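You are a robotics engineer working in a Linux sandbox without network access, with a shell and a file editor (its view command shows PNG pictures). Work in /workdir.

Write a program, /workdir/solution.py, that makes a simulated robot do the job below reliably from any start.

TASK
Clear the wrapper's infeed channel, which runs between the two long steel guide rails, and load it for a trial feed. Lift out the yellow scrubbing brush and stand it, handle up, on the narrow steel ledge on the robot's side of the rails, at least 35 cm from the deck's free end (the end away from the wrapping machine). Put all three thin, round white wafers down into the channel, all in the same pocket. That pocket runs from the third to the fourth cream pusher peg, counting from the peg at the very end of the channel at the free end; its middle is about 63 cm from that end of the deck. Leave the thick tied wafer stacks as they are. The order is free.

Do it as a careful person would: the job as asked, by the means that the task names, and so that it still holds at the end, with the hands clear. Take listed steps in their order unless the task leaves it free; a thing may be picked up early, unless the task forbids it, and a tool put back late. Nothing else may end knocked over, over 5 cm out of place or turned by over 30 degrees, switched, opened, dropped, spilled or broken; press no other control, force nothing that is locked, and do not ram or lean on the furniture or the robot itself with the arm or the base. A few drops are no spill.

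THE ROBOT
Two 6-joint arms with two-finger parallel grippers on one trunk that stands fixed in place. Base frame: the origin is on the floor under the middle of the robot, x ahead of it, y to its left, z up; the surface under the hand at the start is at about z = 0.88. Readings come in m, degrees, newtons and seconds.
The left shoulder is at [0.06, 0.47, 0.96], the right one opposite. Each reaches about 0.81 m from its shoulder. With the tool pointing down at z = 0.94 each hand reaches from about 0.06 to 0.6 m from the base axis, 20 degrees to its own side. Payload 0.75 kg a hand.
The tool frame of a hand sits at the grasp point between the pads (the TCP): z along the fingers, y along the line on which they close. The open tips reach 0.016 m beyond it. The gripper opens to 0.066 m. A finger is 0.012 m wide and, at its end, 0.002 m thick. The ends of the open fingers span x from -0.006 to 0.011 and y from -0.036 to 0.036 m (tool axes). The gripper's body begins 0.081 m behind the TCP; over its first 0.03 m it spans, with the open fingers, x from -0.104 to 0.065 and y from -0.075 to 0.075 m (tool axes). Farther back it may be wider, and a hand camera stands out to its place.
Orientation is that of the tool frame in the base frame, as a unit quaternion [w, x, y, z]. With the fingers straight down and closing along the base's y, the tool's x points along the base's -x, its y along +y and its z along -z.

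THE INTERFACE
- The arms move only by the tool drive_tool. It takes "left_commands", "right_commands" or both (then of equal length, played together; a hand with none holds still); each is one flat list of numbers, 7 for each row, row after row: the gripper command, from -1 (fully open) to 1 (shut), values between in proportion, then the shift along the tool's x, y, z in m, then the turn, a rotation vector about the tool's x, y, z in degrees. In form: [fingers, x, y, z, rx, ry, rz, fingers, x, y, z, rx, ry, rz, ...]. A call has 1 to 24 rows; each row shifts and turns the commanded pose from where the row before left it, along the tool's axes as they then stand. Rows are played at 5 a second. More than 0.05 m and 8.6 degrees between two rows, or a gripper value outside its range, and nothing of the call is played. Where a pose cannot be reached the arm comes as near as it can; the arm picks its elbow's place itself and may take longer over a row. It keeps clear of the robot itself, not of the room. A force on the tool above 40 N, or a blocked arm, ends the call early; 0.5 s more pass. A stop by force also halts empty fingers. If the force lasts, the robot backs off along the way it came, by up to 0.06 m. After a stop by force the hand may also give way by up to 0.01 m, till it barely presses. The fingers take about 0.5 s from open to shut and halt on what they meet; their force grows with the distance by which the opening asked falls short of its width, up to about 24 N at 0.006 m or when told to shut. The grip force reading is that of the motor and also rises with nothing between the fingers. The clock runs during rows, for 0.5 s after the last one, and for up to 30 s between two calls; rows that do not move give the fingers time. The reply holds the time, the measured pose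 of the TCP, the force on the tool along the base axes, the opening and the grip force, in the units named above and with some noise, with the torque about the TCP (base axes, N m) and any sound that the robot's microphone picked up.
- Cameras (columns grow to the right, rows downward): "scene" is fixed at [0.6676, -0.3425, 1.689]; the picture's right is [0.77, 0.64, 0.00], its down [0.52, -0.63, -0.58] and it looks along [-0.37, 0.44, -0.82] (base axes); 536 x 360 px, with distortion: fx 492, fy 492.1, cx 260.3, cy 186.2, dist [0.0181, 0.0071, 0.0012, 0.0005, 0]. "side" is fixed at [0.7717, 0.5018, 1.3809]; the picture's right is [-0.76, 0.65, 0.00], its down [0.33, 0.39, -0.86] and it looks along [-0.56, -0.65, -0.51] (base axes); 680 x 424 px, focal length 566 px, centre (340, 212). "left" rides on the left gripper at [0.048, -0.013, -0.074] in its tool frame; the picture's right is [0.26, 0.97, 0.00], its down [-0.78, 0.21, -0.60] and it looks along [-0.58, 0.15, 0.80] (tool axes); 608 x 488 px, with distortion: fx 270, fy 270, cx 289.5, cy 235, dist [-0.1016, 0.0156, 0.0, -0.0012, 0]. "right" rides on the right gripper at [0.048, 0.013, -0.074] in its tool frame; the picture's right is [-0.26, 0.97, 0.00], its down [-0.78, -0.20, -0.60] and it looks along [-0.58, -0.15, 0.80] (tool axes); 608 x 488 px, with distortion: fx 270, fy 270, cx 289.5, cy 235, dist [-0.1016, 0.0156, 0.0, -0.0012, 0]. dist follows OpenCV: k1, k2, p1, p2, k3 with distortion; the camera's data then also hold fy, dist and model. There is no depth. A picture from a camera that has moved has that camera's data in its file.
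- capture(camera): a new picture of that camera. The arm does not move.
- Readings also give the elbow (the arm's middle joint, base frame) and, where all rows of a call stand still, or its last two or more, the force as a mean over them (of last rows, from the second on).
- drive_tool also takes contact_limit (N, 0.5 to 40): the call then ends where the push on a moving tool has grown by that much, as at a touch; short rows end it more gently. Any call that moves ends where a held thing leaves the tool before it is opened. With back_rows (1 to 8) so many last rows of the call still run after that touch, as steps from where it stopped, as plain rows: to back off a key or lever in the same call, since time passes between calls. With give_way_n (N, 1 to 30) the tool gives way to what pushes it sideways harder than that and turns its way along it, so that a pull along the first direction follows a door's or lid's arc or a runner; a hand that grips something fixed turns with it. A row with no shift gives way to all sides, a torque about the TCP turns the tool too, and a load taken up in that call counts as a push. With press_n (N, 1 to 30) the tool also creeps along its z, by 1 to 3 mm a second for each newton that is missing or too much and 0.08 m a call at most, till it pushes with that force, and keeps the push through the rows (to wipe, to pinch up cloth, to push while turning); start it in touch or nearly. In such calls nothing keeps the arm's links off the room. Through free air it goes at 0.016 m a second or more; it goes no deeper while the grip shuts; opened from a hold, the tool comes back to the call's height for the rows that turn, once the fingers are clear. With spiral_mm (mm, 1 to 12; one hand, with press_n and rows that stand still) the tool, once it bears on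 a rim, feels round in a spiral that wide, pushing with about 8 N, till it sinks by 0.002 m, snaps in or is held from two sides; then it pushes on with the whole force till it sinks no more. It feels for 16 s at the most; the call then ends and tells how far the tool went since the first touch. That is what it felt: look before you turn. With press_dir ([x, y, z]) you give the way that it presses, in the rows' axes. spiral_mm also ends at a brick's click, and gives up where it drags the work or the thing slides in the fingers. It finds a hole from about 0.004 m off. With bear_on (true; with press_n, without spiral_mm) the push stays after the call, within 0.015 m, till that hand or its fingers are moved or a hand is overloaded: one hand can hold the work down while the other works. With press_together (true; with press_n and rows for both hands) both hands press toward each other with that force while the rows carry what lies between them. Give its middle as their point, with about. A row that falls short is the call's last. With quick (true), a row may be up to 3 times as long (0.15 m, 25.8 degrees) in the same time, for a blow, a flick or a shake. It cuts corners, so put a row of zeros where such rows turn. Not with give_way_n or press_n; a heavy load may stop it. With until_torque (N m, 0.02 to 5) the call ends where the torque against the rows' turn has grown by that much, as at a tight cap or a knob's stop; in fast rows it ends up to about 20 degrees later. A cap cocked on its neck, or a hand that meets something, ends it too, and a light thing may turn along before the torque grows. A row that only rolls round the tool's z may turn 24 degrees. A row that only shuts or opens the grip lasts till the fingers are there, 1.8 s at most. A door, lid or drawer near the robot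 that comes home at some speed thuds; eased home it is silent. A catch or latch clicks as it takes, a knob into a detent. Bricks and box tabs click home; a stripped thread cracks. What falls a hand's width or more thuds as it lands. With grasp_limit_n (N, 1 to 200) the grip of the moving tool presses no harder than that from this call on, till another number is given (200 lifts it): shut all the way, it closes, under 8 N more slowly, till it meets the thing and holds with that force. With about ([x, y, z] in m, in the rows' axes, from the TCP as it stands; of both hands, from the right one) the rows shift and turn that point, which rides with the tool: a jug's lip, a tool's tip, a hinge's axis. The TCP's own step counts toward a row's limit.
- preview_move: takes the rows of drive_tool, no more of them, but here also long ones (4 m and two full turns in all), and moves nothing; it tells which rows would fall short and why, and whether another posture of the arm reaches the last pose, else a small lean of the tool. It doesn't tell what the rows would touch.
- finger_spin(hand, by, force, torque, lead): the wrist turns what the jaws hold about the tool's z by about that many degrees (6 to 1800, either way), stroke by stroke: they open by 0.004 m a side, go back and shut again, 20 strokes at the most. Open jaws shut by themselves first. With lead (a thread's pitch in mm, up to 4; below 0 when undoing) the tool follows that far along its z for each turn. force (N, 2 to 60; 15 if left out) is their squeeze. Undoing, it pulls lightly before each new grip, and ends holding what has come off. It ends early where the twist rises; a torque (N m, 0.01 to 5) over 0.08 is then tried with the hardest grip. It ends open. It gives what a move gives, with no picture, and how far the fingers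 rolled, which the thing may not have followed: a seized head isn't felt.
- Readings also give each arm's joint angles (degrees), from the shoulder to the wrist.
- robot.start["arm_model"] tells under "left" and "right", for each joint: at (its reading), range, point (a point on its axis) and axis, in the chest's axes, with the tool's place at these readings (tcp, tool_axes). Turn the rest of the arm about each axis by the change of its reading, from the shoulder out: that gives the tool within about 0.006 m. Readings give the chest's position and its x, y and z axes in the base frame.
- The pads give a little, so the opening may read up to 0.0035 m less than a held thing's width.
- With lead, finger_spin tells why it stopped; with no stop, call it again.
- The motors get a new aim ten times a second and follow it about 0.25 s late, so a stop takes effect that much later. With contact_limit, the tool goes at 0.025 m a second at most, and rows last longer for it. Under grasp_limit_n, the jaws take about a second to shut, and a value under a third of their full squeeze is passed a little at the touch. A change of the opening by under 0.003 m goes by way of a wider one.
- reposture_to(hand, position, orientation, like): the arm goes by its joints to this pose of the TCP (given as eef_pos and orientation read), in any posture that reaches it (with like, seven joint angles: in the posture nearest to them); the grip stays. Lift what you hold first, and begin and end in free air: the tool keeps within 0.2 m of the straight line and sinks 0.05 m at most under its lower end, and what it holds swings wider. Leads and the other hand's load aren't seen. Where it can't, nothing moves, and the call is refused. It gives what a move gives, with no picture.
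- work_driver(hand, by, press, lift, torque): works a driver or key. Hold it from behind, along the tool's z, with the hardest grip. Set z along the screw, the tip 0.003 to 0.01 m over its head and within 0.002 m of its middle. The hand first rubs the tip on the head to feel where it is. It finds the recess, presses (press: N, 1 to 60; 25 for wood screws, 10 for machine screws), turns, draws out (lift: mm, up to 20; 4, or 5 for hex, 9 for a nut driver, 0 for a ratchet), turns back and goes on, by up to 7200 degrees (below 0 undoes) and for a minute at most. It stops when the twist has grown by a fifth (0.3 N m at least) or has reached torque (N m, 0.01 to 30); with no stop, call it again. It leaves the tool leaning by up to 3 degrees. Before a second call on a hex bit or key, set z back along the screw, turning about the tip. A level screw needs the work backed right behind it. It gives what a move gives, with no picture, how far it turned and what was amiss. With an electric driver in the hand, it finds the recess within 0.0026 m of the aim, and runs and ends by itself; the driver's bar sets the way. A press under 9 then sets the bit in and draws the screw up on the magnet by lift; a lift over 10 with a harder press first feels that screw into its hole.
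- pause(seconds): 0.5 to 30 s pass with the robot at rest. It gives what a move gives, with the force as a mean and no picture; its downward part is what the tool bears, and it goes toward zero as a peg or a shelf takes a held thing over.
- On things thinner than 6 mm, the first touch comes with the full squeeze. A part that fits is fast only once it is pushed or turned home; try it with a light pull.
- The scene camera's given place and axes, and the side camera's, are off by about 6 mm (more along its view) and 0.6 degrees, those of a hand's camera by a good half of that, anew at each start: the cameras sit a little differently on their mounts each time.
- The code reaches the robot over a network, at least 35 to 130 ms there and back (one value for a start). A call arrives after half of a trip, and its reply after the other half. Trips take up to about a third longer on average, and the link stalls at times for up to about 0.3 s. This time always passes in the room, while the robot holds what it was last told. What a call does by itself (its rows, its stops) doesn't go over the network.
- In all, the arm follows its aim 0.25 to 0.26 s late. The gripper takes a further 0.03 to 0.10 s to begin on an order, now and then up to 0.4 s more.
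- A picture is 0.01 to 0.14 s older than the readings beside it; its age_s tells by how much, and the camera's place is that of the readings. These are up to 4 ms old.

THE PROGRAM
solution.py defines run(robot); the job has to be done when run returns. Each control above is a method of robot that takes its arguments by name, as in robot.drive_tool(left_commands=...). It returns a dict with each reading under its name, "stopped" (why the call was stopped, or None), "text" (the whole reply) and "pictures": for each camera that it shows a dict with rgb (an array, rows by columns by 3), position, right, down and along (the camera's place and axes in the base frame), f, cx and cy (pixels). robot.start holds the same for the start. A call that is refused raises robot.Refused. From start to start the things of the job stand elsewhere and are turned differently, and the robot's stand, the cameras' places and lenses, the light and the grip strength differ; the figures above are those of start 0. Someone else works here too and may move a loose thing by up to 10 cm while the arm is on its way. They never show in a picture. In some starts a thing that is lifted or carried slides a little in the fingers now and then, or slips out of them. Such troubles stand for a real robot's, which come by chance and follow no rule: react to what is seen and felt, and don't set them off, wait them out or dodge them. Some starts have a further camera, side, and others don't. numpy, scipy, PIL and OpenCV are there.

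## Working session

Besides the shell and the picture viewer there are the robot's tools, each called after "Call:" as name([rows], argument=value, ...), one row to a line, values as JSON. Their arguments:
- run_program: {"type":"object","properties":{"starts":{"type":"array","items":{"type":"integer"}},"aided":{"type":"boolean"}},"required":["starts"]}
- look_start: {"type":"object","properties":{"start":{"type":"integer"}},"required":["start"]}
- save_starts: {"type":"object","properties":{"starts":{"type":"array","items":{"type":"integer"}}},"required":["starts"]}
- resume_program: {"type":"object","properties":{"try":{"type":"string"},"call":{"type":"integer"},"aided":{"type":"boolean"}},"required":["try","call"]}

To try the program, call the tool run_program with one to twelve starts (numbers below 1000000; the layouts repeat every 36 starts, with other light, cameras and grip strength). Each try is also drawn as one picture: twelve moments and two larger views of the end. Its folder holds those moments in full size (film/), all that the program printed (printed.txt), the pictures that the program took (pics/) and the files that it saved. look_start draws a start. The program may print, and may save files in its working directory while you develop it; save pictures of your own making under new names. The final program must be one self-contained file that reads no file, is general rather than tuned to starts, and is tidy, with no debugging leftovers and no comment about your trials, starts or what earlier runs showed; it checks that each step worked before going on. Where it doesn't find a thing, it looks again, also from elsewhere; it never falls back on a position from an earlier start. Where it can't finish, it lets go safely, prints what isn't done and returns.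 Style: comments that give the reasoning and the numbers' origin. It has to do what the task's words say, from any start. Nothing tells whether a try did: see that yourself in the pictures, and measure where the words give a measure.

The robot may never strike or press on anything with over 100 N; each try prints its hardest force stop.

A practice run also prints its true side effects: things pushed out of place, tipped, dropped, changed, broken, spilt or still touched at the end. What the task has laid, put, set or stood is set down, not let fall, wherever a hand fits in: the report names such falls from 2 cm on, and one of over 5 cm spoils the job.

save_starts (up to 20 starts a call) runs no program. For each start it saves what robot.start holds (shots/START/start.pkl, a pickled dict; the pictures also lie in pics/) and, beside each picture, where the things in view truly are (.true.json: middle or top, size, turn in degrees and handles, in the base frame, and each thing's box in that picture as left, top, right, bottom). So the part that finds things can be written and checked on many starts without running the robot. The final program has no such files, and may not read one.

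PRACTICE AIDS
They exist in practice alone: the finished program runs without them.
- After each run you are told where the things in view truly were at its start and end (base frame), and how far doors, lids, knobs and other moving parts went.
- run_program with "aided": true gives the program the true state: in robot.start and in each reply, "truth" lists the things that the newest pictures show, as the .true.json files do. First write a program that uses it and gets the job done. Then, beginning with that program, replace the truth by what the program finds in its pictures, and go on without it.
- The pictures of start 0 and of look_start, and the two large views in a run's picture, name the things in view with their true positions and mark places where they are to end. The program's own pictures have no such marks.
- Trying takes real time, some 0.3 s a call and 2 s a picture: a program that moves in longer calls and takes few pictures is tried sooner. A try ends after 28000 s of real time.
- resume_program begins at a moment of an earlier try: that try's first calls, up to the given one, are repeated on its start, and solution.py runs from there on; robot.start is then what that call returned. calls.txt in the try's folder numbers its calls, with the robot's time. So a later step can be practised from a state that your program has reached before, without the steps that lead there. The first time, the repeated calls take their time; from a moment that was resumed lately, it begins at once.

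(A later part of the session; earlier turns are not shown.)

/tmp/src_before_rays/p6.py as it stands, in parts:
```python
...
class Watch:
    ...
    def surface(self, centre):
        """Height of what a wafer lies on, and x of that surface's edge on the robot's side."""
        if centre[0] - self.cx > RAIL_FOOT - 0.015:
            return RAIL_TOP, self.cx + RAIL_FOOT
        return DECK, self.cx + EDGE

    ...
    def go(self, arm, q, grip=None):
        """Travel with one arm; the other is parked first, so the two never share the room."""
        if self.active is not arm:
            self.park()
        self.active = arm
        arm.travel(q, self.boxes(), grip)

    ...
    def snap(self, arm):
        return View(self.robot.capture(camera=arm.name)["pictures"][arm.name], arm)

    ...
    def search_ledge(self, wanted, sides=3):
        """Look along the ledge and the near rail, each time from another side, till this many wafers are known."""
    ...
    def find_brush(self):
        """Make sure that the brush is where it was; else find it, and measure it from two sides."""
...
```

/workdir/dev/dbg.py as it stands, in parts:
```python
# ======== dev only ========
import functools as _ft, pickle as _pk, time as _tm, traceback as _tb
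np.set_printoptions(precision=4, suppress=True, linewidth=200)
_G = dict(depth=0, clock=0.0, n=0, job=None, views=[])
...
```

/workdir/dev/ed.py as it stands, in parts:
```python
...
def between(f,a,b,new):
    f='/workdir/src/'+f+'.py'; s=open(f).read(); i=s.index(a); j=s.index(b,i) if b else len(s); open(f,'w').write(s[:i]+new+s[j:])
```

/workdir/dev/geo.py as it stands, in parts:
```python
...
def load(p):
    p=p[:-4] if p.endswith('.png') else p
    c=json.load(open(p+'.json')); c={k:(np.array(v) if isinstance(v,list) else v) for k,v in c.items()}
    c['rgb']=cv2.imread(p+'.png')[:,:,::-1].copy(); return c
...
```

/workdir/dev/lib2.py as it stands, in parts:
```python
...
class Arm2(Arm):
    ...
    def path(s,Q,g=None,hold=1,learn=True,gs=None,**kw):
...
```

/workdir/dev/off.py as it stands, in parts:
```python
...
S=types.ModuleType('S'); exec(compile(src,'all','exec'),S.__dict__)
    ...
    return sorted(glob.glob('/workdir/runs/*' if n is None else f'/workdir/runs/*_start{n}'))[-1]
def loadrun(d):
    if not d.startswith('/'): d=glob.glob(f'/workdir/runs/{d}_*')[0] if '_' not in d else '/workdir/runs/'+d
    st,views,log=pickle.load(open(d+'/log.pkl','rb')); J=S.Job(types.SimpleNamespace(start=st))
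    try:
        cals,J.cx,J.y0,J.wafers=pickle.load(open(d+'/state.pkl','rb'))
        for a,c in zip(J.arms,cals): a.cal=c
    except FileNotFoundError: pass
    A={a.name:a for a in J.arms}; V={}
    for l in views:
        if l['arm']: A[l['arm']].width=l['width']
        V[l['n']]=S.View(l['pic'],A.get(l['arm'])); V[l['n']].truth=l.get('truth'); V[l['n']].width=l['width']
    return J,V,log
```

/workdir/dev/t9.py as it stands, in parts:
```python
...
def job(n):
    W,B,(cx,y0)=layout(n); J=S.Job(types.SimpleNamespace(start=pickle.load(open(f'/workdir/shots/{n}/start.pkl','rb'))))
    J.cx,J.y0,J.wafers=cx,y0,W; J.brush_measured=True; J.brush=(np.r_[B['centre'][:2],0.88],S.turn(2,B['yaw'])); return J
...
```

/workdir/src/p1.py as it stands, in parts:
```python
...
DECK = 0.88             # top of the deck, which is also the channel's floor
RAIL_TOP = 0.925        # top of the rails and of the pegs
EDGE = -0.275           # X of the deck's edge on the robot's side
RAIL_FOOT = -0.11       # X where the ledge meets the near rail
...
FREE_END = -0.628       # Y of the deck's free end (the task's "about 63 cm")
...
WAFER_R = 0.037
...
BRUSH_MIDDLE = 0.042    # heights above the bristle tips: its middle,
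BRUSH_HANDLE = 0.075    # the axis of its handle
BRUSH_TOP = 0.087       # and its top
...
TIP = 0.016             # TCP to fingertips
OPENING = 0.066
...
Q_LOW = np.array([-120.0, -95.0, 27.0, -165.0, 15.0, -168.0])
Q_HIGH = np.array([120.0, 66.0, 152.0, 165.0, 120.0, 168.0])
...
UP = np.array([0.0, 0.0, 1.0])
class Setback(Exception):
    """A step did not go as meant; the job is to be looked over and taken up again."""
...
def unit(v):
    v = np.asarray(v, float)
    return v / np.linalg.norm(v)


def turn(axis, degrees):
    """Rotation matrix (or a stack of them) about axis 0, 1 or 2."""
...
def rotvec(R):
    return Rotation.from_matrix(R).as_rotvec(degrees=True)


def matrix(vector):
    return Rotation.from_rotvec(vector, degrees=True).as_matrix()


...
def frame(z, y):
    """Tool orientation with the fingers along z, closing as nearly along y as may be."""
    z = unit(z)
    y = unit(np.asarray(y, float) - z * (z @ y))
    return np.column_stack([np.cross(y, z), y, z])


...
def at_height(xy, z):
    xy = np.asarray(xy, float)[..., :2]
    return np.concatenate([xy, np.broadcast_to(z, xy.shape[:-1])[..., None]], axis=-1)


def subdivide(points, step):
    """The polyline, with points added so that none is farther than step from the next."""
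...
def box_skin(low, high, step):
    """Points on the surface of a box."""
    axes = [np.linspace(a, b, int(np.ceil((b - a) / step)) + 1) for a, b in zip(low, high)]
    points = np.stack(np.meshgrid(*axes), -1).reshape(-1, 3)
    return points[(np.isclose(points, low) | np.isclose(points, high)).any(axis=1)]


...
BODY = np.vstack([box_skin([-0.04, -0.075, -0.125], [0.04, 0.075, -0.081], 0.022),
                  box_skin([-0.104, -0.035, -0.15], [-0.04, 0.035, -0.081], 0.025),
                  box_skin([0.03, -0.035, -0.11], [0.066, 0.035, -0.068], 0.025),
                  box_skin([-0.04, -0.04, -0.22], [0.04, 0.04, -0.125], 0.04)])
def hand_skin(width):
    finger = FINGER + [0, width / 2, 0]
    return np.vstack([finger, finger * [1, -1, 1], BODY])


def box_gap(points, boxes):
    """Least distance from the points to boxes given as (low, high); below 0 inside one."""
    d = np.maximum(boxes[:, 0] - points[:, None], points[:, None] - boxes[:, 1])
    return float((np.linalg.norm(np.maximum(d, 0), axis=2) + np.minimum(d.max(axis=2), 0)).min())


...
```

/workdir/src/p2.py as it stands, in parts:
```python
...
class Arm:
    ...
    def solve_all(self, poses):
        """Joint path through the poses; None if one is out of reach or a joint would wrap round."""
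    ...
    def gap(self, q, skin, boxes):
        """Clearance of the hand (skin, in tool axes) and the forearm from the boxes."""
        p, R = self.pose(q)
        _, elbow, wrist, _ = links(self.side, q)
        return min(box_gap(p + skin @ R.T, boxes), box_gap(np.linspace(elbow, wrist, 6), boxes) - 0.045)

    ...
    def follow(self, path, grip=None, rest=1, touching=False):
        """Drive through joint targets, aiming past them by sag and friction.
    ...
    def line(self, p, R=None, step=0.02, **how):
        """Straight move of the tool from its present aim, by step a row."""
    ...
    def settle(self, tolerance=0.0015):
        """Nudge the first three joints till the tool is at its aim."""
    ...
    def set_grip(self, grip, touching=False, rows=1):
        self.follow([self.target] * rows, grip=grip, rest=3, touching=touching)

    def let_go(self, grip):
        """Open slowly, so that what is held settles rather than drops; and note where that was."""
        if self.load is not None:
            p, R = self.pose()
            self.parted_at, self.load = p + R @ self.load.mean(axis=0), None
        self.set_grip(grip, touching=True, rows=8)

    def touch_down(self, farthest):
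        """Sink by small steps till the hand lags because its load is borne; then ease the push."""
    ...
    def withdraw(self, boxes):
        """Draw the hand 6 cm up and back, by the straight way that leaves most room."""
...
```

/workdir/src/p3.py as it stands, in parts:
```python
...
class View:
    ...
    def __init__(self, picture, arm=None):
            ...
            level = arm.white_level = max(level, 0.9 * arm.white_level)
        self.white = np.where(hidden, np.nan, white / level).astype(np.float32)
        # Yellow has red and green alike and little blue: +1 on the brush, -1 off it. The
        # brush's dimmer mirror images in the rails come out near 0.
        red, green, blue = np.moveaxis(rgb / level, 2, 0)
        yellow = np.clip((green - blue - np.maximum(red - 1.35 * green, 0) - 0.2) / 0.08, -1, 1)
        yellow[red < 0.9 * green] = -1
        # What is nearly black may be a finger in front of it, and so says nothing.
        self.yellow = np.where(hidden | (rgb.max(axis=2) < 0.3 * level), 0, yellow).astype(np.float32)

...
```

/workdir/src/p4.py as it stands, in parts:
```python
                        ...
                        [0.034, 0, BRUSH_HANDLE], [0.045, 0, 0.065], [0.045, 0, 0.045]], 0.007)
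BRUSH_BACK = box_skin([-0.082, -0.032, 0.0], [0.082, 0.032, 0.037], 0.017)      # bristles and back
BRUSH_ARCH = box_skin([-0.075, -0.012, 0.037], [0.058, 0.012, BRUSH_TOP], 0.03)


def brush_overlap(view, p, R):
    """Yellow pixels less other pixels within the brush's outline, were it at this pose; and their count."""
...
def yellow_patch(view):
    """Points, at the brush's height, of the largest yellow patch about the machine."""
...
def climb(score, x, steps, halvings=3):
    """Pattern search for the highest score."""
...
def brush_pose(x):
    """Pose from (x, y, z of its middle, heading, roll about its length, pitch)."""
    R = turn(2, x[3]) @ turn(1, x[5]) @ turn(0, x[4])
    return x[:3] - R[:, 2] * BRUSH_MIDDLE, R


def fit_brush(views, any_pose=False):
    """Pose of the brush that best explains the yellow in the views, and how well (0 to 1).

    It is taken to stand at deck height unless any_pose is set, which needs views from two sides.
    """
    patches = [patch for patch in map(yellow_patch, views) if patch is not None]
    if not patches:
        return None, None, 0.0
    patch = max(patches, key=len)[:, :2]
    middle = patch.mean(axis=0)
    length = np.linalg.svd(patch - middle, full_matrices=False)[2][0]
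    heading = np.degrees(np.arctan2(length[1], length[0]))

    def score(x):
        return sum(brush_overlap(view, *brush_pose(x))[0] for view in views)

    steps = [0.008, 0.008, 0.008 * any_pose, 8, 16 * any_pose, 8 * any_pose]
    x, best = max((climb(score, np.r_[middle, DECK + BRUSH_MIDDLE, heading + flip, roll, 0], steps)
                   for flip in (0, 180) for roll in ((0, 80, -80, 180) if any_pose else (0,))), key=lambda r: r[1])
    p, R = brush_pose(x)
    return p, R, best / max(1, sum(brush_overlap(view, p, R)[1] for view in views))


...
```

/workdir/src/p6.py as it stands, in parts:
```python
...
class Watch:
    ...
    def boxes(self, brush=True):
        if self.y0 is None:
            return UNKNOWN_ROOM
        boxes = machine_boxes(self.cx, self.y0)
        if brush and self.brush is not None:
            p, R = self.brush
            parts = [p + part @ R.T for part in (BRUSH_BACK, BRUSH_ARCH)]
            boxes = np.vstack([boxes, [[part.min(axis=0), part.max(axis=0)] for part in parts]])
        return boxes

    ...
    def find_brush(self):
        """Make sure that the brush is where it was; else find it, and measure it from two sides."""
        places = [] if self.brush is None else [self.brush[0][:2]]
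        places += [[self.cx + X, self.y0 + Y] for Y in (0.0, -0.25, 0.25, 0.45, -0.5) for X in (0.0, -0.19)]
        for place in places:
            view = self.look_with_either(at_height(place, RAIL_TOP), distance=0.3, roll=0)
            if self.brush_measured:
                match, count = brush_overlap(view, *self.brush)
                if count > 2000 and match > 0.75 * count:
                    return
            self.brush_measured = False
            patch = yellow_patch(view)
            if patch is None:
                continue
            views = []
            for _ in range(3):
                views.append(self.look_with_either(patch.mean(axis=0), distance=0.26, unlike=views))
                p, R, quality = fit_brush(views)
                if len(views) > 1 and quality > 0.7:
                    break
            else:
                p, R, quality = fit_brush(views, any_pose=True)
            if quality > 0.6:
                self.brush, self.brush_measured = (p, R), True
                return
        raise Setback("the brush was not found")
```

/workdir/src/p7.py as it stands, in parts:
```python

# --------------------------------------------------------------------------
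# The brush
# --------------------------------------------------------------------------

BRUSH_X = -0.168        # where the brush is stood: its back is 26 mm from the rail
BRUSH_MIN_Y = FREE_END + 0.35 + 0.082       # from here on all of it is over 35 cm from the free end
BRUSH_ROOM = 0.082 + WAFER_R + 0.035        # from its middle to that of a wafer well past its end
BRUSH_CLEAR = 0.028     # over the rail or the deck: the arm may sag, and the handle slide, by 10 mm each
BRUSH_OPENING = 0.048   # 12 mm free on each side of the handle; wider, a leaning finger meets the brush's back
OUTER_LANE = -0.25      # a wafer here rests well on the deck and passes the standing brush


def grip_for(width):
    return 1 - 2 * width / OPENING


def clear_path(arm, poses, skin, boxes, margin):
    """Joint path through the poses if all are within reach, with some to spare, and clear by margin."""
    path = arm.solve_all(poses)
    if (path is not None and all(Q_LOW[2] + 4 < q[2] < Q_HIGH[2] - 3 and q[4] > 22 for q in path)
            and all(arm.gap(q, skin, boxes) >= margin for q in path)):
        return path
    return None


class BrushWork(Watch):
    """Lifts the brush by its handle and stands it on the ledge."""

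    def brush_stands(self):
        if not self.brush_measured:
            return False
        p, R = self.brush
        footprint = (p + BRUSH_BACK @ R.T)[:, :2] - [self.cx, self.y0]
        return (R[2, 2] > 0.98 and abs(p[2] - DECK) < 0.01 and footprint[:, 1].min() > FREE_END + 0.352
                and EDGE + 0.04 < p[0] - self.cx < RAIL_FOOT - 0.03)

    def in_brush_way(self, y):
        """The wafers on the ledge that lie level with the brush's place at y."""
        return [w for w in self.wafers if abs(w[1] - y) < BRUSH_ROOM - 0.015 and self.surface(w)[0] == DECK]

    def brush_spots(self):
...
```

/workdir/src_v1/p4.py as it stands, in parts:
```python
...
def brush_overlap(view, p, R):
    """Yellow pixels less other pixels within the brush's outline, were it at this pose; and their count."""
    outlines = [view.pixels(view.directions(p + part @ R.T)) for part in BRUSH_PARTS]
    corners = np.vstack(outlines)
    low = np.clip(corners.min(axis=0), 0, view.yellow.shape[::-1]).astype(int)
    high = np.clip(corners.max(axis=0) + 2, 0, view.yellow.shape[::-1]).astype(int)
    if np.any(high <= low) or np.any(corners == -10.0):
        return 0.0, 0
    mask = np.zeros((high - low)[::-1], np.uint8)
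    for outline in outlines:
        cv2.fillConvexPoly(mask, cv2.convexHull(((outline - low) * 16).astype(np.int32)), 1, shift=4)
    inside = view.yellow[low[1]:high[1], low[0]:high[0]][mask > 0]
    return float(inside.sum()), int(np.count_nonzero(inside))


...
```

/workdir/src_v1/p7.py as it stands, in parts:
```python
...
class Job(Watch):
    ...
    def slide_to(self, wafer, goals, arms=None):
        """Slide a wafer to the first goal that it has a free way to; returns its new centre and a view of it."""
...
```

View /tmp/v.png

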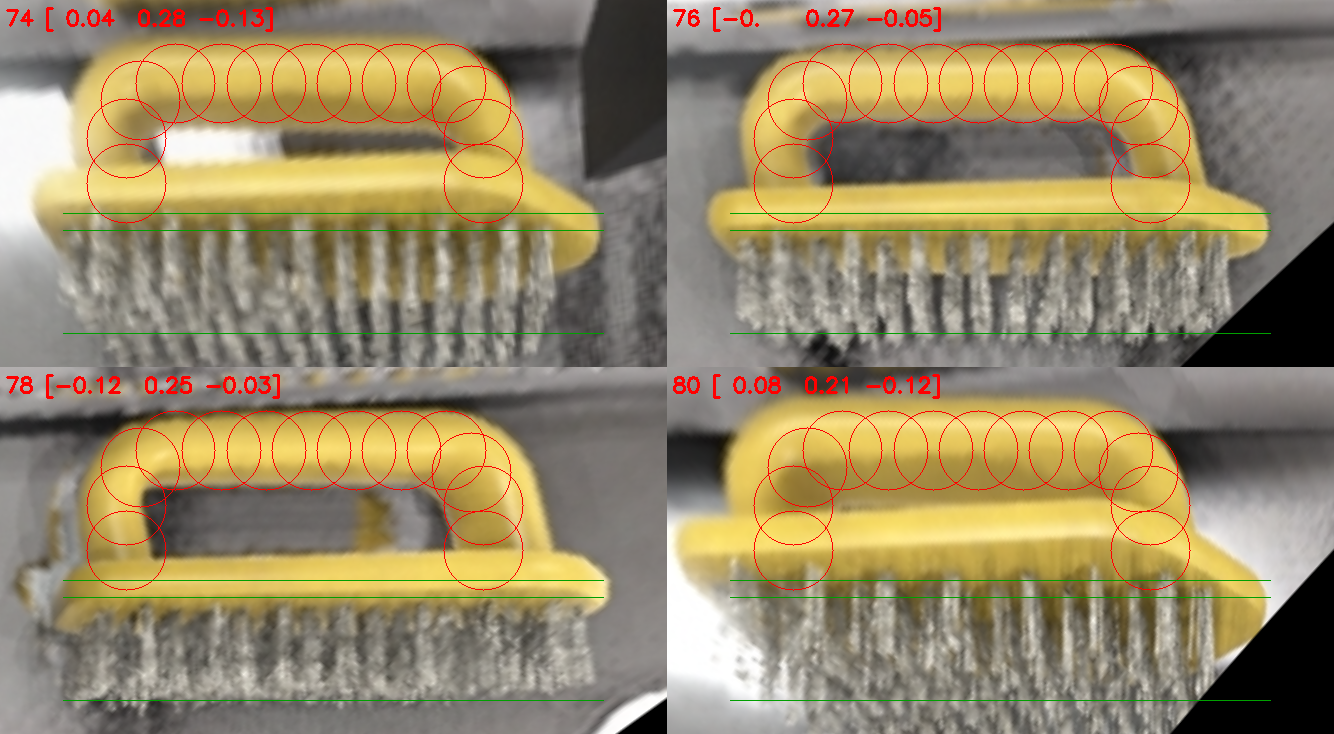

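```bash
cd /workdir; python3 - <<'E'
import sys; sys.path.insert(0,'dev'); from ed import *
sub('p3','''        self.yellow = np.where(hidden | (rgb.max(axis=2) < 0.3 * level), 0, yellow).astype(np.float32)''',
'''        self.yellow = np.where(rgb.max(axis=2) < 0.3 * level, 0, yellow).astype(np.float32)
        if arm is not None and arm.load is None:
            self.yellow[hidden > 0] = 0''')
E
cd dev; sed -i 's/^def loadrun(d):/def loadrun(d):/; s/        if l\[.arm.\]: A\[l\[.arm.\]\].width=l\[.width.\]$/        if l["arm"]: A[l["arm"]].width=l["width"]; A[l["arm"]].load=1 if 0.012<l["width"]<0.042 else None/' off.py; python3 t16.py 019_start5 019_start32 019_start34 019_start68 019_start70; python3 t17.py 019_start5:67 019_start5:69 019_start34:52 019_start68:55
```

```text
019_start5
  67 slide [-8. -0. 16.] q 0.70 44649 up [ 0.49 -0.3   0.82] tilt 35 centre err [-1. -2.  0.] | true tilt 36 yaw 112.0 hc [ 20. -17.  22.] 0.4s
  69 slide [-8.  0. 16.] q 0.61 48672 up [ 0.74 -0.07  0.67] tilt 48 centre err [-1. -1. -1.] | true tilt 48 yaw 110.0 hc [ 28. -10.  18.] 0.4s
019_start32
  56 slide [ 1.  0. -1.] q 0.78 41211 up [ 0.06 -0.01  1.  ] tilt 3 centre err [1. 3. 1.] | true tilt 1 yaw 89.0 hc [  1. -10.  33.] 0.2s
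  58 slide [-1.  0.  1.] q 0.76 39933 up [ 0.13 -0.06  0.99] tilt 8 centre err [ 1.  5. -2.] | true tilt 5 yaw 92.0 hc [  2. -12.  32.] 0.2s
019_start34
  52 slide [ 0. -0.  0.] q 0.70 36495 up [0.09 0.02 1.  ] tilt 5 centre err [ 0.  1. -0.] | true tilt 1 yaw 89.0 hc [  0. -10.  33.] 0.2s
  55 slide [-1. -0.  1.] q 0.65 36099 up [-0.06  0.01  1.  ] tilt 3 centre err [ 1.  1. -1.] | true tilt 7 yaw 89.0 hc [ -5. -10.  33.] 0.2s
019_start68
  55 slide [-1.  0.  3.] q 0.58 40050 up [0.19 0.03 0.98] tilt 11 centre err [ 1.  3. -4.] | true tilt 7 yaw 89.0 hc [  4. -10.  32.] 0.2s
  57 slide [ 0.  0. -0.] q 0.62 40626 up [0.14 0.04 0.99] tilt 8 centre err [-0.  4. -2.] | true tilt 7 yaw 89.0 hc [  3. -10.  32.] 0.2s
019_start70
  51 slide [-1.  0.  1.] q 0.59 44910 up [0.02 0.   1.  ] tilt 1 centre err [-1.  1. -3.] | true tilt 1 yaw 90.0 hc [  0. -10.  33.] 0.2s
  53 slide [0. 0. 0.] q 0.64 46071 up [ 0.01 -0.01  1.  ] tilt 1 centre err [-2.  0. -2.] | true tilt 1 yaw 90.0 hc [  0. -10.  33.] 0.2s
```

View /tmp/v.png

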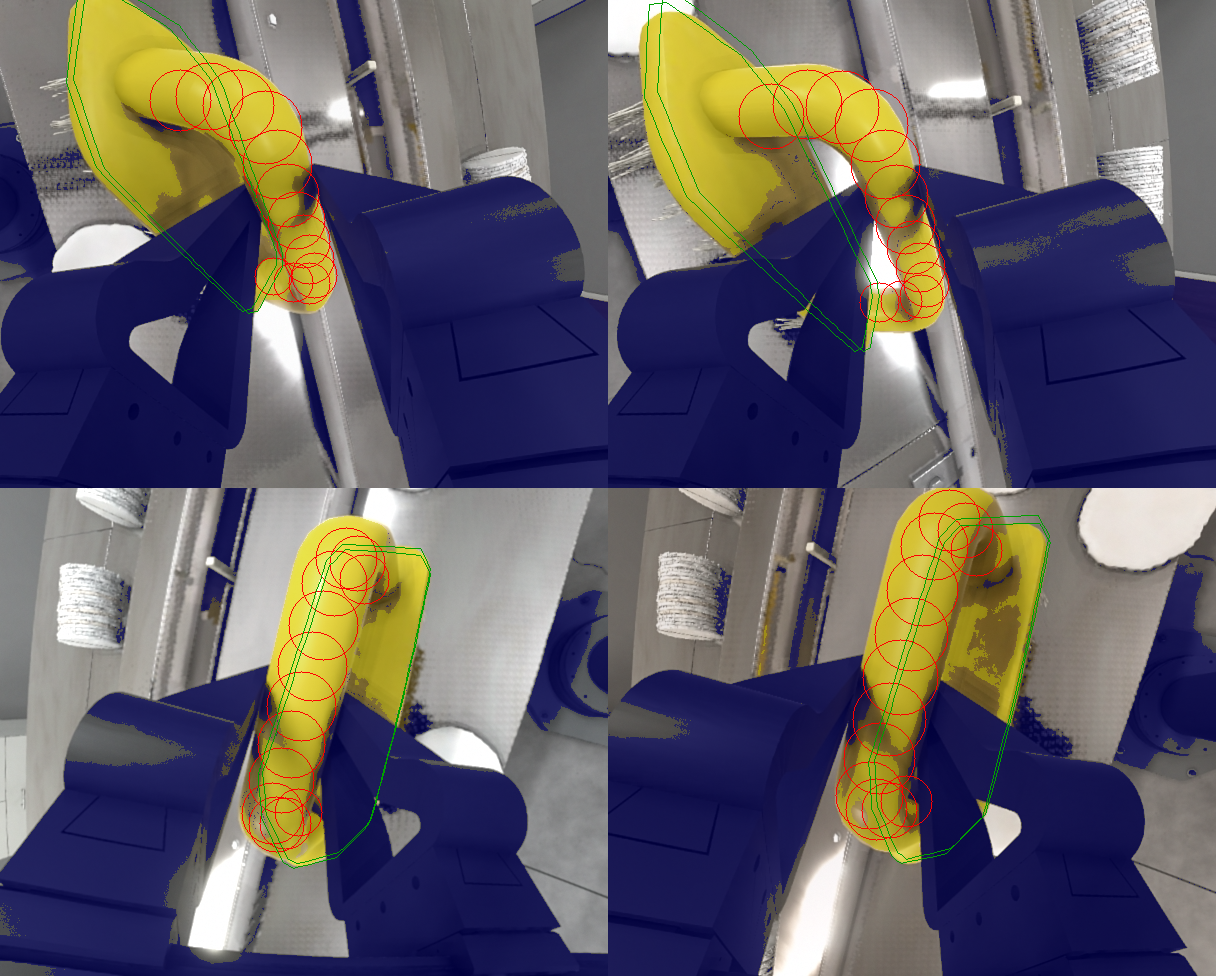

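```bash
cd /workdir; cp -r src /tmp/src_before_general; python3 - <<'E'
import sys; sys.path.insert(0,'dev'); from ed import *
sub('p3','''        self.yellow = np.where(rgb.max(axis=2) < 0.3 * level, 0, yellow).astype(np.float32)
        if arm is not None and arm.load is None:
            self.yellow[hidden > 0] = 0''','''        self.yellow = np.where(rgb.max(axis=2) < 0.3 * level, 0, yellow).astype(np.float32)''')
sub('p1','import functools\n','import collections\nimport functools\n')
sub('p4','''BRUSH_BACK = box_skin([-0.082, -0.032, 0.0], [0.082, 0.032, 0.037], 0.017)      # bristles and back
BRUSH_ARCH = box_skin([-0.075, -0.012, 0.037], [0.058, 0.012, BRUSH_TOP], 0.03)
''','''# For clearances it is two boxes: the body, which is bristles and back, and the handle's arch.
BRUSH_BOXES = np.array([[[-0.082, -0.03, 0.0], [0.082, 0.03, 0.038]],
                        [[-0.075, -0.012, 0.038], [0.058, 0.012, BRUSH_TOP]]])
BRUSH_PARTS = [box_skin(low, high, 0.024) for low, high in BRUSH_BOXES]
BRUSH_SKIN = np.vstack(BRUSH_PARTS)
''')
sub('p6','for part in (BRUSH_BACK, BRUSH_ARCH)]','for part in BRUSH_PARTS]')
between('p4','def fit_brush(views',None,'''def fit_brush(views):
    """Pose of the brush that best explains the yellow in views from several sides, and how well (0 to 1)."""
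    seen = [(view, patch) for view in views if (patch := yellow_patch(view)) is not None]
    if len(seen) < 2:
        return None, 0.0
    patch = max((patch for _, patch in seen), key=len)
    length = np.linalg.svd(patch - patch.mean(axis=0), full_matrices=False)[2][0]
    heading = np.degrees(np.arctan2(length[1], length[0]))
    # The search starts where the lines of sight to the patches come closest.
    rays = [unit(patch.mean(axis=0) - view.eye) for view, patch in seen]
    aside = [np.eye(3) - np.outer(ray, ray) for ray in rays]
    middle = np.linalg.lstsq(sum(aside), sum(M @ view.eye for M, (view, _) in zip(aside, seen)), rcond=None)[0]

    def score(x):
        return sum(brush_overlap(view, *brush_pose(x))[0] for view in views)

    def best(height, rolls, steps):
        return max((climb(score, np.r_[middle[:2], height, heading + flip, roll, 0], steps)
                    for flip in (0, 180) for roll in rolls), key=lambda fit: fit[1])

    standing = best(DECK + BRUSH_MIDDLE, [0], [0.008, 0.008, 0, 8, 0, 0])
    fallen = best(middle[2] - 0.005, [0, 50, -50, 105, -105, 180], [0.008, 0.008, 0.008, 8, 16, 8])
    # Three more freedoms always fit a little better, so they have to fit clearly better.
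    x, match = fallen if fallen[1] > 1.06 * standing[1] else standing
    pose = brush_pose(x)
    return pose, match / max(1, sum(brush_overlap(view, *pose)[1] for view in views))


def fit_held_brush(view, hold):
    """The brush's pose in the tool's axes, found afresh from hold, the one it had last.

    Between the pads it can only slide, roll about its handle and swing about the closing line.
    """
    tool_p, tool_R = view.arm.pose(view.q)
    along = hold[1][:, 0]
    outward = unit(np.cross(along, [0, 1.0, 0]))

    def pose(x):
        R = turn(1, x[3]) @ hold[1] @ turn(0, x[2])
        return hold[0] + (hold[1] - R)[:, 2] * BRUSH_HANDLE + outward * x[0] + along * x[1], R

    def score(x):
        p, R = pose(x)
        match, _ = brush_overlap(view, tool_p + tool_R @ p, tool_R @ R)
        # Seen so close, a slide along the handle hardly shows; a pixel or two of width must pay for it.
        return match - 1e5 * abs(x[1])

    fits = [climb(score, np.array([0, 0, roll, 0.0]), [0.006, 0.008, 10, 6], 2) for roll in (0, -25, 25)]
    return pose(max(fits, key=lambda fit: fit[1])[0])
''')
sub('p6','''                p, R, quality = fit_brush(views)
                if len(views) > 1 and quality > 0.7:
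                    break
            else:
                p, R, quality = fit_brush(views, any_pose=True)
            if quality > 0.6:
                self.brush, self.brush_measured = (p, R), True''','''                pose, quality = fit_brush(views)
                if quality > 0.7 and pose[1][2, 2] == 1:        # standing; any other pose takes a third view
                    break
            if quality > 0.6:
                self.brush, self.brush_measured = pose, True''')
open('src/p7.py','w').write('''

# --------------------------------------------------------------------------
# The brush
# --------------------------------------------------------------------------

BRUSH_MIN_Y = FREE_END + 0.35 + 0.082       # from here on all of it is over 35 cm from the free end
BRUSH_ROOM = 0.082 + WAFER_R + 0.035        # from its middle to that of a wafer well past its end
BRUSH_CLEAR = 0.028     # over the rail or the deck: the arm may sag, and the handle slide, by 10 mm each
RAIL_GAP = 0.026        # the brush is stood this far from the rail
OUTER_LANE = -0.25      # a wafer here rests well on the deck and passes the standing brush

# A way to hold the brush: its pose in the tool's axes (hold), the width between the pads, the openings
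# before and after, and the tilts at which it may be let go. Costs are in units of one wafer to be slid aside.
Grip = collections.namedtuple("Grip", "cost hold width opening release tilts")


def grip_for(width):
    return 1 - 2 * width / OPENING


def clear_path(arm, poses, skin, boxes, margin):
    """Joint path through the poses if all are within reach, with some to spare, and clear by margin."""
    path = arm.solve_all(poses)
    if (path is not None and all(Q_LOW[2] + 4 < q[2] < Q_HIGH[2] - 3 and q[4] > 22 for q in path)
            and all(arm.gap(q, skin, boxes) >= margin for q in path)):
        return path
    return None


def tool_for(pose, hold):
    """The tool's pose when the brush, held so, has this pose."""
    R = pose[1] @ hold[1].T
    return pose[0] - R @ hold[0], R


def backed_off(p, R, distance=0.045):
    return p - R[:, 2] * distance, R


def resting(x, y, z, R):
    """Pose of the brush with its middle over (x, y) and its lowest point at z."""
    return at_height([x, y] - R[:2, 2] * BRUSH_MIDDLE, z - (BRUSH_SKIN @ R[2]).min()), R


class BrushWork(Watch):
    """Lifts the brush, also from where it may have fallen, and stands it on the ledge."""

    def brush_stands(self):
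        """Whether it is seen to stand lengthwise on the ledge, far enough from the free end."""
        if not self.brush_measured:
            return False
        p, R = self.brush
        return (R[2, 2] > 0.98 and abs(R[1, 0]) > 0.9 and abs(p[2] - DECK) < 0.01
                and (p + BRUSH_SKIN @ R.T)[:, 1].min() > self.y0 + FREE_END + 0.352
                and EDGE + 0.075 < p[0] - self.cx < RAIL_FOOT - 0.03)

    def in_brush_way(self, y):
        """The wafers on the ledge that lie level with the brush's place at y."""
        return [w for w in self.wafers if abs(w[1] - y) < BRUSH_ROOM - 0.015 and self.surface(w)[0] == DECK]

    def brush_spots(self):
        """Places along the ledge with their costs; the best are free, and away from the pocket and the loading."""
        def cost(y):
            busy = np.clip(y, min(self.y0, 0) - 0.03, max(self.y0, 0) + 0.03)
            behind = sum((w[1] - y) * (y - busy) > 0 for w in self.wafers)
            return (len(self.in_brush_way(y)) + 0.3 * behind
                    + 80 * max(0.0, 0.25 - abs(y - busy)) ** 2 + abs(y - self.y0))
        return {y: cost(y) for y in self.y0 + np.arange(BRUSH_MIN_Y + 0.025, 0.46, 0.02)}

    def make_room(self, wafer, y):
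        """Slide a wafer past the end of the brush's place at y, or at least out beside it."""
        outer = self.cx + OUTER_LANE
        toward = np.sign(self.y0 / 2 - y)
        past = [(x, y + toward * (BRUSH_ROOM + more)) for more in (0, 0.04) for x in (outer, wafer[0])]
        return (self.slide_to(wafer, past) or wafer[0] < outer + 0.007
                or self.slide_to(wafer, [(outer, wafer[1] + dy) for dy in (0, 0.04, -0.04, 0.09, -0.09)]))

    def brush_grips(self):
        """All grips that leave the open hand clear of the brush and the machine.

        The handle is taken as deep between the pads as may be, so that it stays there if it slides.
        A brush that lies on its side has its handle on the deck, and is taken by its upper edge instead.
        """
        p, R = self.brush
        along, boxes = R[:, 0], self.boxes(brush=False)
        across = unit(np.cross(along, UP))
        down = np.cross(along, across)
        edge = R[:, 1] * np.sign(R[2, 1])
        hands = {opening: hand_skin(opening) for opening in (0.048, 0.058)}

        def hold(tcp, tool, opening):
            hand, body = (tcp + skin @ tool.T for skin in (hands[opening], BODY))
            clear = (box_gap((hand - p) @ R, BRUSH_BOXES[:1]) > 0.002 and box_gap(hand, boxes) > 0.006
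                     and box_gap((body - p) @ R, BRUSH_BOXES[1:]) > 0.003)
            return ((p - tcp) @ tool, tool.T @ R) if clear else None

        for lean, flip in itertools.product((0, 15, -15, 30, -30, 42, -42, 52, -52), (1, -1)):
            ahead = along * np.tan(np.radians(lean))
            for slant in (0, 12, -12, 18, -18, 24, -24, 34, -34):
                z = unit(ahead + across * np.tan(np.radians(slant)) + down)
                tool = frame(z, flip * np.cross(z, along))
                for depth in np.arange(0.016, -0.009, -0.004):
                    if held := hold(p + R[:, 2] * BRUSH_HANDLE + z * depth, tool, 0.048):
                        # What counts is how far it may slide before it is out. Between slanted
                        # jaws it also rolls as it slides; and the camera sees more from the high side.
                        spare = (depth + TIP) * np.cos(np.radians(lean))
                        cost = 80 * (0.03 - spare) + abs(lean) / 100 + abs(slant) / 20 - tool[2, 0] / 4
                        yield Grip(cost, held, 0.022, 0.048, 0.048, (0, 12, -12))
                        break
            tool = frame(ahead - edge, flip * R[:, 2])
            if edge[2] > 0.5 and (held := hold(p + R[:, 2] * 0.019 + edge * 0.018, tool, 0.058)):
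                # With a finger under the bristles it cannot be set down flat, but from 24 degrees it rights itself.
                yield Grip(1.5 + abs(lean) / 50, held, 0.038, 0.058, 0.046, (24, -24))

    def brush_stances(self, R, grip):
        """Ways to set down a brush that now has the axes R: (cost, x, axes). The best is lengthwise by the rail."""
        for heading, skew, tilt, nearer in itertools.product((90, -90), (0, 18, -18, 36, -36), grip.tilts, (0, 0.045)):
            stance = turn(2, heading + skew) @ turn(0, tilt)
            x = self.cx + RAIL_FOOT - RAIL_GAP - ((BRUSH_SKIN - UP * BRUSH_MIDDLE) @ stance[0]).max() - nearer
            swing = np.linalg.norm(rotvec(stance @ R.T))
            if x > self.cx + EDGE + 0.055:
                yield swing / 45 + (skew / 12) ** 2 + abs(tilt) / 5 + 60 * nearer, x, stance

    def plan_legs(self, arm, pose, grip, x, y, stance):
        """Joint paths that take the brush from pose up, across to the ledge, along it, and nearly down; or None."""
        boxes = self.boxes(brush=False)
        end = tool_for(resting(x, y, DECK, stance), grip.hold)
        if not clear_path(arm, [end, backed_off(*end)], hand_skin(grip.release), boxes, 0.003):
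            return None
        p, R = pose
        middle, lowest = (p + R[:, 2] * BRUSH_MIDDLE)[:2], (p + BRUSH_SKIN @ R.T)[:, 2].min()
        swing = rotvec(stance @ R.T)
        scale = np.array([1, 1, 1.4, 0.003 * np.linalg.norm(swing) + 1e-6])    # 6 degrees count as 18 mm
        for floor, early in itertools.product((DECK, RAIL_TOP), (1, 0.5, 0)):
            # Each key is x and y of the brush's middle, its lowest z, and the share of its turn.
            keys = np.array([[*middle, lowest, 0], [*middle, max(lowest, floor + BRUSH_CLEAR), 0],
                             [x, middle[1], floor + BRUSH_CLEAR, early],
                             [x, y, DECK + BRUSH_CLEAR, 1], [x, y, DECK + 0.014, 1]])
            legs = [[resting(*key[:3], matrix(swing * key[3]) @ R) for key in subdivide(pair * scale, 0.018)[1:] / scale]
                    for pair in np.stack([keys[:-1], keys[1:]], 1)]
            if any(box_gap(bp + BRUSH_SKIN @ bR.T, boxes) < 0.008 for leg in legs[1:] for bp, bR in leg):
                continue
            tools = [tool_for(step, grip.hold) for leg in [[pose]] + legs for step in leg]
            path = clear_path(arm, tools, hand_skin(grip.width), boxes, 0.003)
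            if path is not None:
                return np.split(np.array(path[1:]), np.cumsum([len(leg) for leg in legs[:-1]]))
        return None

    def brush_moves(self, pose, grips, spots):
        """The feasible moves, cheapest first, with one of the grips (arm, Grip) to one of the spots."""
        stances = {grip.tilts: list(self.brush_stances(pose[1], grip)) for _, grip in grips}
        options = [(grip.cost + cost + spots[y], arm, grip, x, y, stance)
                   for arm, grip in grips for cost, x, stance in stances[grip.tilts] for y in spots]
        for _, arm, grip, x, y, stance in sorted(options, key=lambda option: option[0]):
            if y in spots and (legs := self.plan_legs(arm, pose, grip, x, y, stance)):
                yield arm, grip, y, legs

    def brush_approach(self, arm, grip):
        """Joints from which to look at the brush and come straight to this grip; or None."""
        p, R = tool_for(self.brush, grip.hold)
        path = clear_path(arm, [(p - R[:, 2] * 0.06 + UP * 0.02, R), (p, R)],
                          hand_skin(grip.opening), self.boxes(brush=False), 0.005)
        return path and path[0]

    def choose_brush_move(self, spots):
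        """The arm, the grip and the spot; wafers that are in the way there are slid aside."""
        grips = [(arm, grip) for grip in self.brush_grips() for arm in self.arms
                 if self.brush_approach(arm, grip) is not None]
        for arm, grip, y, _ in self.brush_moves(self.brush, grips, spots):
            if all(self.make_room(wafer, y) for wafer in self.in_brush_way(y)):
                return arm, grip, y
            del spots[y]
        raise Setback("the brush is out of reach")

    def take_brush(self, arm, grip):
        self.go(arm, self.brush_approach(arm, grip), grip=-1)
        self.brush_measured = False
        for short, step in ((0.035, 0.015), (0.0, 0.008)):
            # It may have been moved meanwhile, so what shows of it from here has to be where it should.
            match, count = brush_overlap(self.snap(arm), *self.brush)
            if match < 0.4 * count:
                raise Setback("the brush is not where it was")
            arm.line(backed_off(*tool_for(self.brush, grip.hold), short)[0], step=step, grip=grip_for(grip.opening))
            arm.settle(0.003)
        arm.set_grip(1, touching=True)
        if abs(arm.width - grip.width) > 0.007:
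            raise Setback("the jaws did not close on the brush as meant")

    def held_pose(self, arm, grip):
        p, R = arm.pose(arm.target)
        return p + R @ grip.hold[0], R @ grip.hold[1]

    def watch_grip(self, arm, grip):
        """Look at the brush in hand; returns the grip, renewed if it has plainly shifted between the pads."""
        if arm.width < grip.width / 2:
            raise Setback("the brush slipped out")
        p, R = fit_held_brush(self.snap(arm), grip.hold)
        # The fit is good to about 3 mm and 5 degrees, which is up to 9 mm at the bristles.
        shift = np.linalg.norm(p - grip.hold[0] + BRUSH_SKIN @ (R - grip.hold[1]).T, axis=1).max()
        return grip._replace(hold=(p, R)) if shift > 0.012 else grip

    def carry_brush(self, spots):
        arm, grip, y = self.choose_brush_move(spots)
        self.take_brush(arm, grip)
        spots = {other: 10 * abs(other - y) for other in spots if other == y or not self.in_brush_way(other)}
        planned, legs = None, []
        # Set down after it has rolled in the fingers, it would tip over. So it is looked at
        # after every leg; if it has shifted, the legs are planned anew and caught up with.
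        for stage in range(7):
            if grip is not planned:
                move = next(self.brush_moves(self.held_pose(arm, grip), [(arm, grip)], spots), None)
                if move is None:
                    raise Setback("the brush cannot be carried on")
                planned, legs = grip, move[3]
                arm.load = grip.hold[0] + BRUSH_SKIN @ grip.hold[1].T
            if not legs:
                break
            due = len(legs) - max(0, 3 - stage)
            try:
                arm.follow(np.vstack(legs[:due]))
            finally:
                p, R = arm.pose()
                self.brush = resting(*(p + R @ arm.load.mean(axis=0))[:2], DECK, R @ grip.hold[1])
            legs, grip = legs[due:], self.watch_grip(arm, grip)
        arm.touch_down(0.024)
        arm.let_go(grip_for(grip.release))
        # Straight back, or a finger would hook the handle.
        arm.line(backed_off(*arm.pose(arm.target))[0], step=0.008)
        arm.withdraw(self.boxes())
        self.find_brush()

    def move_brush(self):
        self.find_brush()
        # One that had to be set down askew takes a second move.
        for _ in range(2):
            if not self.brush_stands():
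                self.search_ledge(3 - self.loaded, sides=1)
                self.carry_brush(self.brush_spots())
        if not self.brush_stands():
            raise Setback("the brush does not stand on the ledge")
''')
E
cd dev; cat > t13.py <<'E'
from t9 import *
def show(J,tag):
    t=time.time(); grips=[(a,g) for g in J.brush_grips() for a in J.arms if J.brush_approach(a,g) is not None]; t1=time.time()
    m=next(J.brush_moves(J.brush,grips,J.brush_spots()),None)
    if m is None: print(tag,'NO',len(grips),'%.1fs'%(time.time()-t)); return
    a,g,y,legs=m; p,R=S.tool_for(J.brush,g.hold); ep,eR=a.pose(legs[-1][-1]); eb=eR@g.hold[1]
    depth=-(g.hold[0]+g.hold[1][:,2]*0.075)[2]
    print(tag,'%.2f %.2f'%(J.cx,J.y0),a.name[0],'Y %.2f'%(y-J.y0),len(J.in_brush_way(y)),'body' if g.width>0.03 else 'd%2.0f'%(depth*1000),R[:,2].round(2),'cam %.2f'%R[2,0],'cost %.1f'%g.cost,'end yaw %.0f tilt %.0f X %.3f'%(np.degrees(np.arctan2(eb[1,0],eb[0,0])),np.degrees(np.arccos(min(1,eb[2,2]))),(ep+eR@g.hold[0])[0]-J.cx),[len(l) for l in legs],len(grips),'%.1f+%.1fs'%(t1-t,time.time()-t1))
if __name__=='__main__':
  for n in map(int,sys.argv[1:]): show(job(n),n)
E
python3 t13.py $(seq 0 35)
```

```text
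0 0.55 0.03 l Y 0.27 0 d12 [ 0.23 -0.65 -0.72] cam 0.62 cost 1.9 end yaw 90 tilt 0 X -0.166 [6, 10, 16, 2] 41 0.2+1.3s
1 0.60 0.08 l Y 0.29 0 d12 [ 0.31 -0.64 -0.71] cam 0.58 cost 2.2 end yaw 90 tilt 0 X -0.166 [6, 10, 17, 2] 22 0.2+0.8s
2 0.55 -0.02 l Y 0.29 0 d12 [ 0.26 -0.76 -0.59] cam -0.69 cost 2.9 end yaw 90 tilt 0 X -0.166 [6, 10, 17, 2] 43 0.2+2.0s
3 0.65 0.23 l Y 0.27 0 d12 [ 0.23 -0.65 -0.72] cam 0.62 cost 1.9 end yaw 90 tilt 0 X -0.166 [6, 10, 16, 2] 30 0.2+1.2s
4 0.60 0.08 l Y 0.27 0 d12 [ 0.31 -0.64 -0.71] cam 0.58 cost 2.2 end yaw 90 tilt 0 X -0.166 [6, 10, 16, 2] 22 0.2+1.0s
5 0.65 -0.17 r Y -0.17 1 d12 [ 0.34  0.62 -0.71] cam 0.58 cost 2.2 end yaw 90 tilt 0 X -0.166 [6, 10, 11, 2] 22 0.2+0.2s
6 0.55 -0.07 r Y -0.17 1 d16 [ 0.    0.67 -0.74] cam 0.67 cost 0.8 end yaw 90 tilt 0 X -0.166 [6, 10, 10, 2] 39 0.2+0.2s
7 0.65 0.23 l Y 0.27 0 d12 [ 0.23 -0.65 -0.72] cam 0.62 cost 1.9 end yaw 90 tilt 0 X -0.166 [6, 10, 16, 2] 30 0.2+1.2s
8 0.55 -0.07 r Y -0.17 1 d16 [ 0.    0.67 -0.74] cam 0.67 cost 0.8 end yaw 90 tilt 0 X -0.166 [6, 10, 10, 2] 39 0.2+0.2s
9 0.65 0.23 l Y 0.27 0 d12 [ 0.23 -0.65 -0.72] cam 0.62 cost 1.9 end yaw 90 tilt 0 X -0.166 [6, 10, 16, 2] 30 0.2+1.2s
10 0.65 0.23 l Y 0.27 0 d12 [ 0.23 -0.65 -0.72] cam 0.62 cost 1.9 end yaw 90 tilt 0 X -0.166 [6, 10, 16, 2] 30 0.2+1.2s
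11 0.55 -0.07 r Y -0.17 1 d16 [ 0.    0.67 -0.74] cam 0.67 cost 0.8 end yaw 90 tilt 0 X -0.166 [6, 10, 10, 2] 39 0.2+0.2s
12 0.60 -0.12 r Y -0.17 1 d16 [ 0.16  0.66 -0.73] cam 0.65 cost 1.4 end yaw 90 tilt 0 X -0.166 [6, 10, 10, 2] 33 0.2+0.2s
13 0.60 -0.22 r Y -0.17 1 d16 [ 0.    0.67 -0.74] cam 0.67 cost 0.8 end yaw 90 tilt 0 X -0.166 [6, 10, 10, 2] 47 0.2+0.2s
14 0.55 0.03 l Y 0.43 0 d12 [ 0.23 -0.65 -0.72] cam 0.62 cost 1.9 end yaw 90 tilt 0 X -0.166 [6, 10, 25, 2] 41 0.2+0.4s
15 0.55 0.13 l Y 0.27 0 d16 [-0.   -0.67 -0.74] cam 0.67 cost 0.8 end yaw 90 tilt 0 X -0.166 [6, 10, 16, 2] 51 0.2+0.8s
16 0.55 -0.07 r Y -0.17 1 d16 [ 0.    0.67 -0.74] cam 0.67 cost 0.8 end yaw 90 tilt 0 X -0.166 [6, 10, 10, 2] 39 0.2+0.2s
17 0.55 0.23 l Y 0.27 0 d16 [-0.   -0.26 -0.97] cam 0.26 cost 0.0 end yaw 90 tilt 0 X -0.166 [6, 10, 16, 2] 73 0.3+0.3s
18 0.60 -0.12 r Y -0.17 1 d16 [ 0.16  0.66 -0.73] cam 0.65 cost 1.4 end yaw 90 tilt 0 X -0.166 [6, 10, 10, 2] 33 0.2+0.2s
19 0.55 0.03 l Y 0.27 0 d12 [ 0.23 -0.65 -0.72] cam 0.62 cost 1.9 end yaw 90 tilt 0 X -0.166 [6, 10, 16, 2] 41 0.2+1.3s
20 0.60 -0.07 r Y -0.17 0 d12 [ 0.31  0.64 -0.71] cam 0.58 cost 2.2 end yaw 90 tilt 0 X -0.166 [6, 10, 10, 2] 24 0.2+0.2s
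21 0.60 -0.22 r Y -0.17 0 d16 [ 0.    0.67 -0.74] cam 0.67 cost 0.8 end yaw 90 tilt 0 X -0.166 [6, 10, 10, 2] 47 0.2+0.2s
22 0.55 0.03 l Y 0.27 0 d12 [ 0.23 -0.65 -0.72] cam 0.62 cost 1.9 end yaw 90 tilt 0 X -0.166 [6, 10, 16, 2] 41 0.2+1.3s
23 0.60 0.18 l Y 0.27 0 d12 [ 0.18 -0.49 -0.85] cam 0.48 cost 1.2 end yaw 90 tilt 0 X -0.166 [6, 10, 16, 2] 39 0.2+0.7s
24 0.55 -0.07 r Y -0.17 0 d16 [ 0.01  0.67 -0.74] cam 0.67 cost 0.8 end yaw -90 tilt 0 X -0.166 [6, 9, 10, 2] 48 0.2+0.3s
25 0.55 -0.17 r Y -0.17 1 d16 [ 0.    0.5  -0.87] cam 0.50 cost 0.4 end yaw 90 tilt 0 X -0.166 [6, 10, 10, 2] 62 0.2+0.3s
26 0.55 0.13 l Y 0.27 0 d16 [-0.   -0.67 -0.74] cam 0.67 cost 0.8 end yaw 90 tilt 0 X -0.166 [6, 10, 16, 2] 51 0.2+0.8s
27 0.55 0.03 l Y 0.27 0 d12 [ 0.23 -0.65 -0.72] cam 0.62 cost 1.9 end yaw 90 tilt 0 X -0.166 [6, 10, 16, 2] 41 0.2+1.3s
28 0.55 0.13 l Y 0.27 0 d16 [-0.   -0.67 -0.74] cam 0.67 cost 0.8 end yaw 90 tilt 0 X -0.166 [6, 10, 16, 2] 51 0.2+0.8s
29 0.55 -0.17 r Y 0.33 0 d 4 [-0.12  0.78 -0.62] cam -0.79 cost 2.1 end yaw 90 tilt 0 X -0.166 [6, 10, 20, 2] 58 0.3+0.3s
30 0.55 0.03 l Y 0.27 0 d12 [ 0.23 -0.65 -0.72] cam 0.62 cost 1.9 end yaw 90 tilt 0 X -0.166 [6, 10, 16, 2] 41 0.2+1.3s
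31 0.55 -0.07 r Y -0.17 1 d16 [ 0.    0.67 -0.74] cam 0.67 cost 0.8 end yaw 90 tilt 0 X -0.166 [6, 10, 10, 2] 39 0.2+0.2s
32 0.65 0.13 l Y 0.27 0 d 8 [ 0.45 -0.6  -0.66] cam 0.50 cost 3.0 end yaw 90 tilt 0 X -0.166 [6, 10, 16, 2] 13 0.2+1.8s
33 0.55 0.23 l Y 0.27 0 d16 [ 0.  0. -1.] cam 0.00 cost -0.2 end yaw 90 tilt 0 X -0.166 [6, 9, 15, 2] 82 0.3+0.3s
34 0.70 0.28 l Y 0.27 0 d 8 [ 0.5  -0.43 -0.75] cam 0.36 cost 2.6 end yaw 90 tilt 0 X -0.166 [6, 10, 16, 2] 10 0.2+0.6s
35 0.55 0.03 l Y 0.27 0 d12 [ 0.23 -0.65 -0.72] cam 0.62 cost 1.9 end yaw 90 tilt 0 X -0.166 [6, 10, 16, 2] 41 0.2+1.2sall:65: RuntimeWarning: invalid value encountered in divide
```

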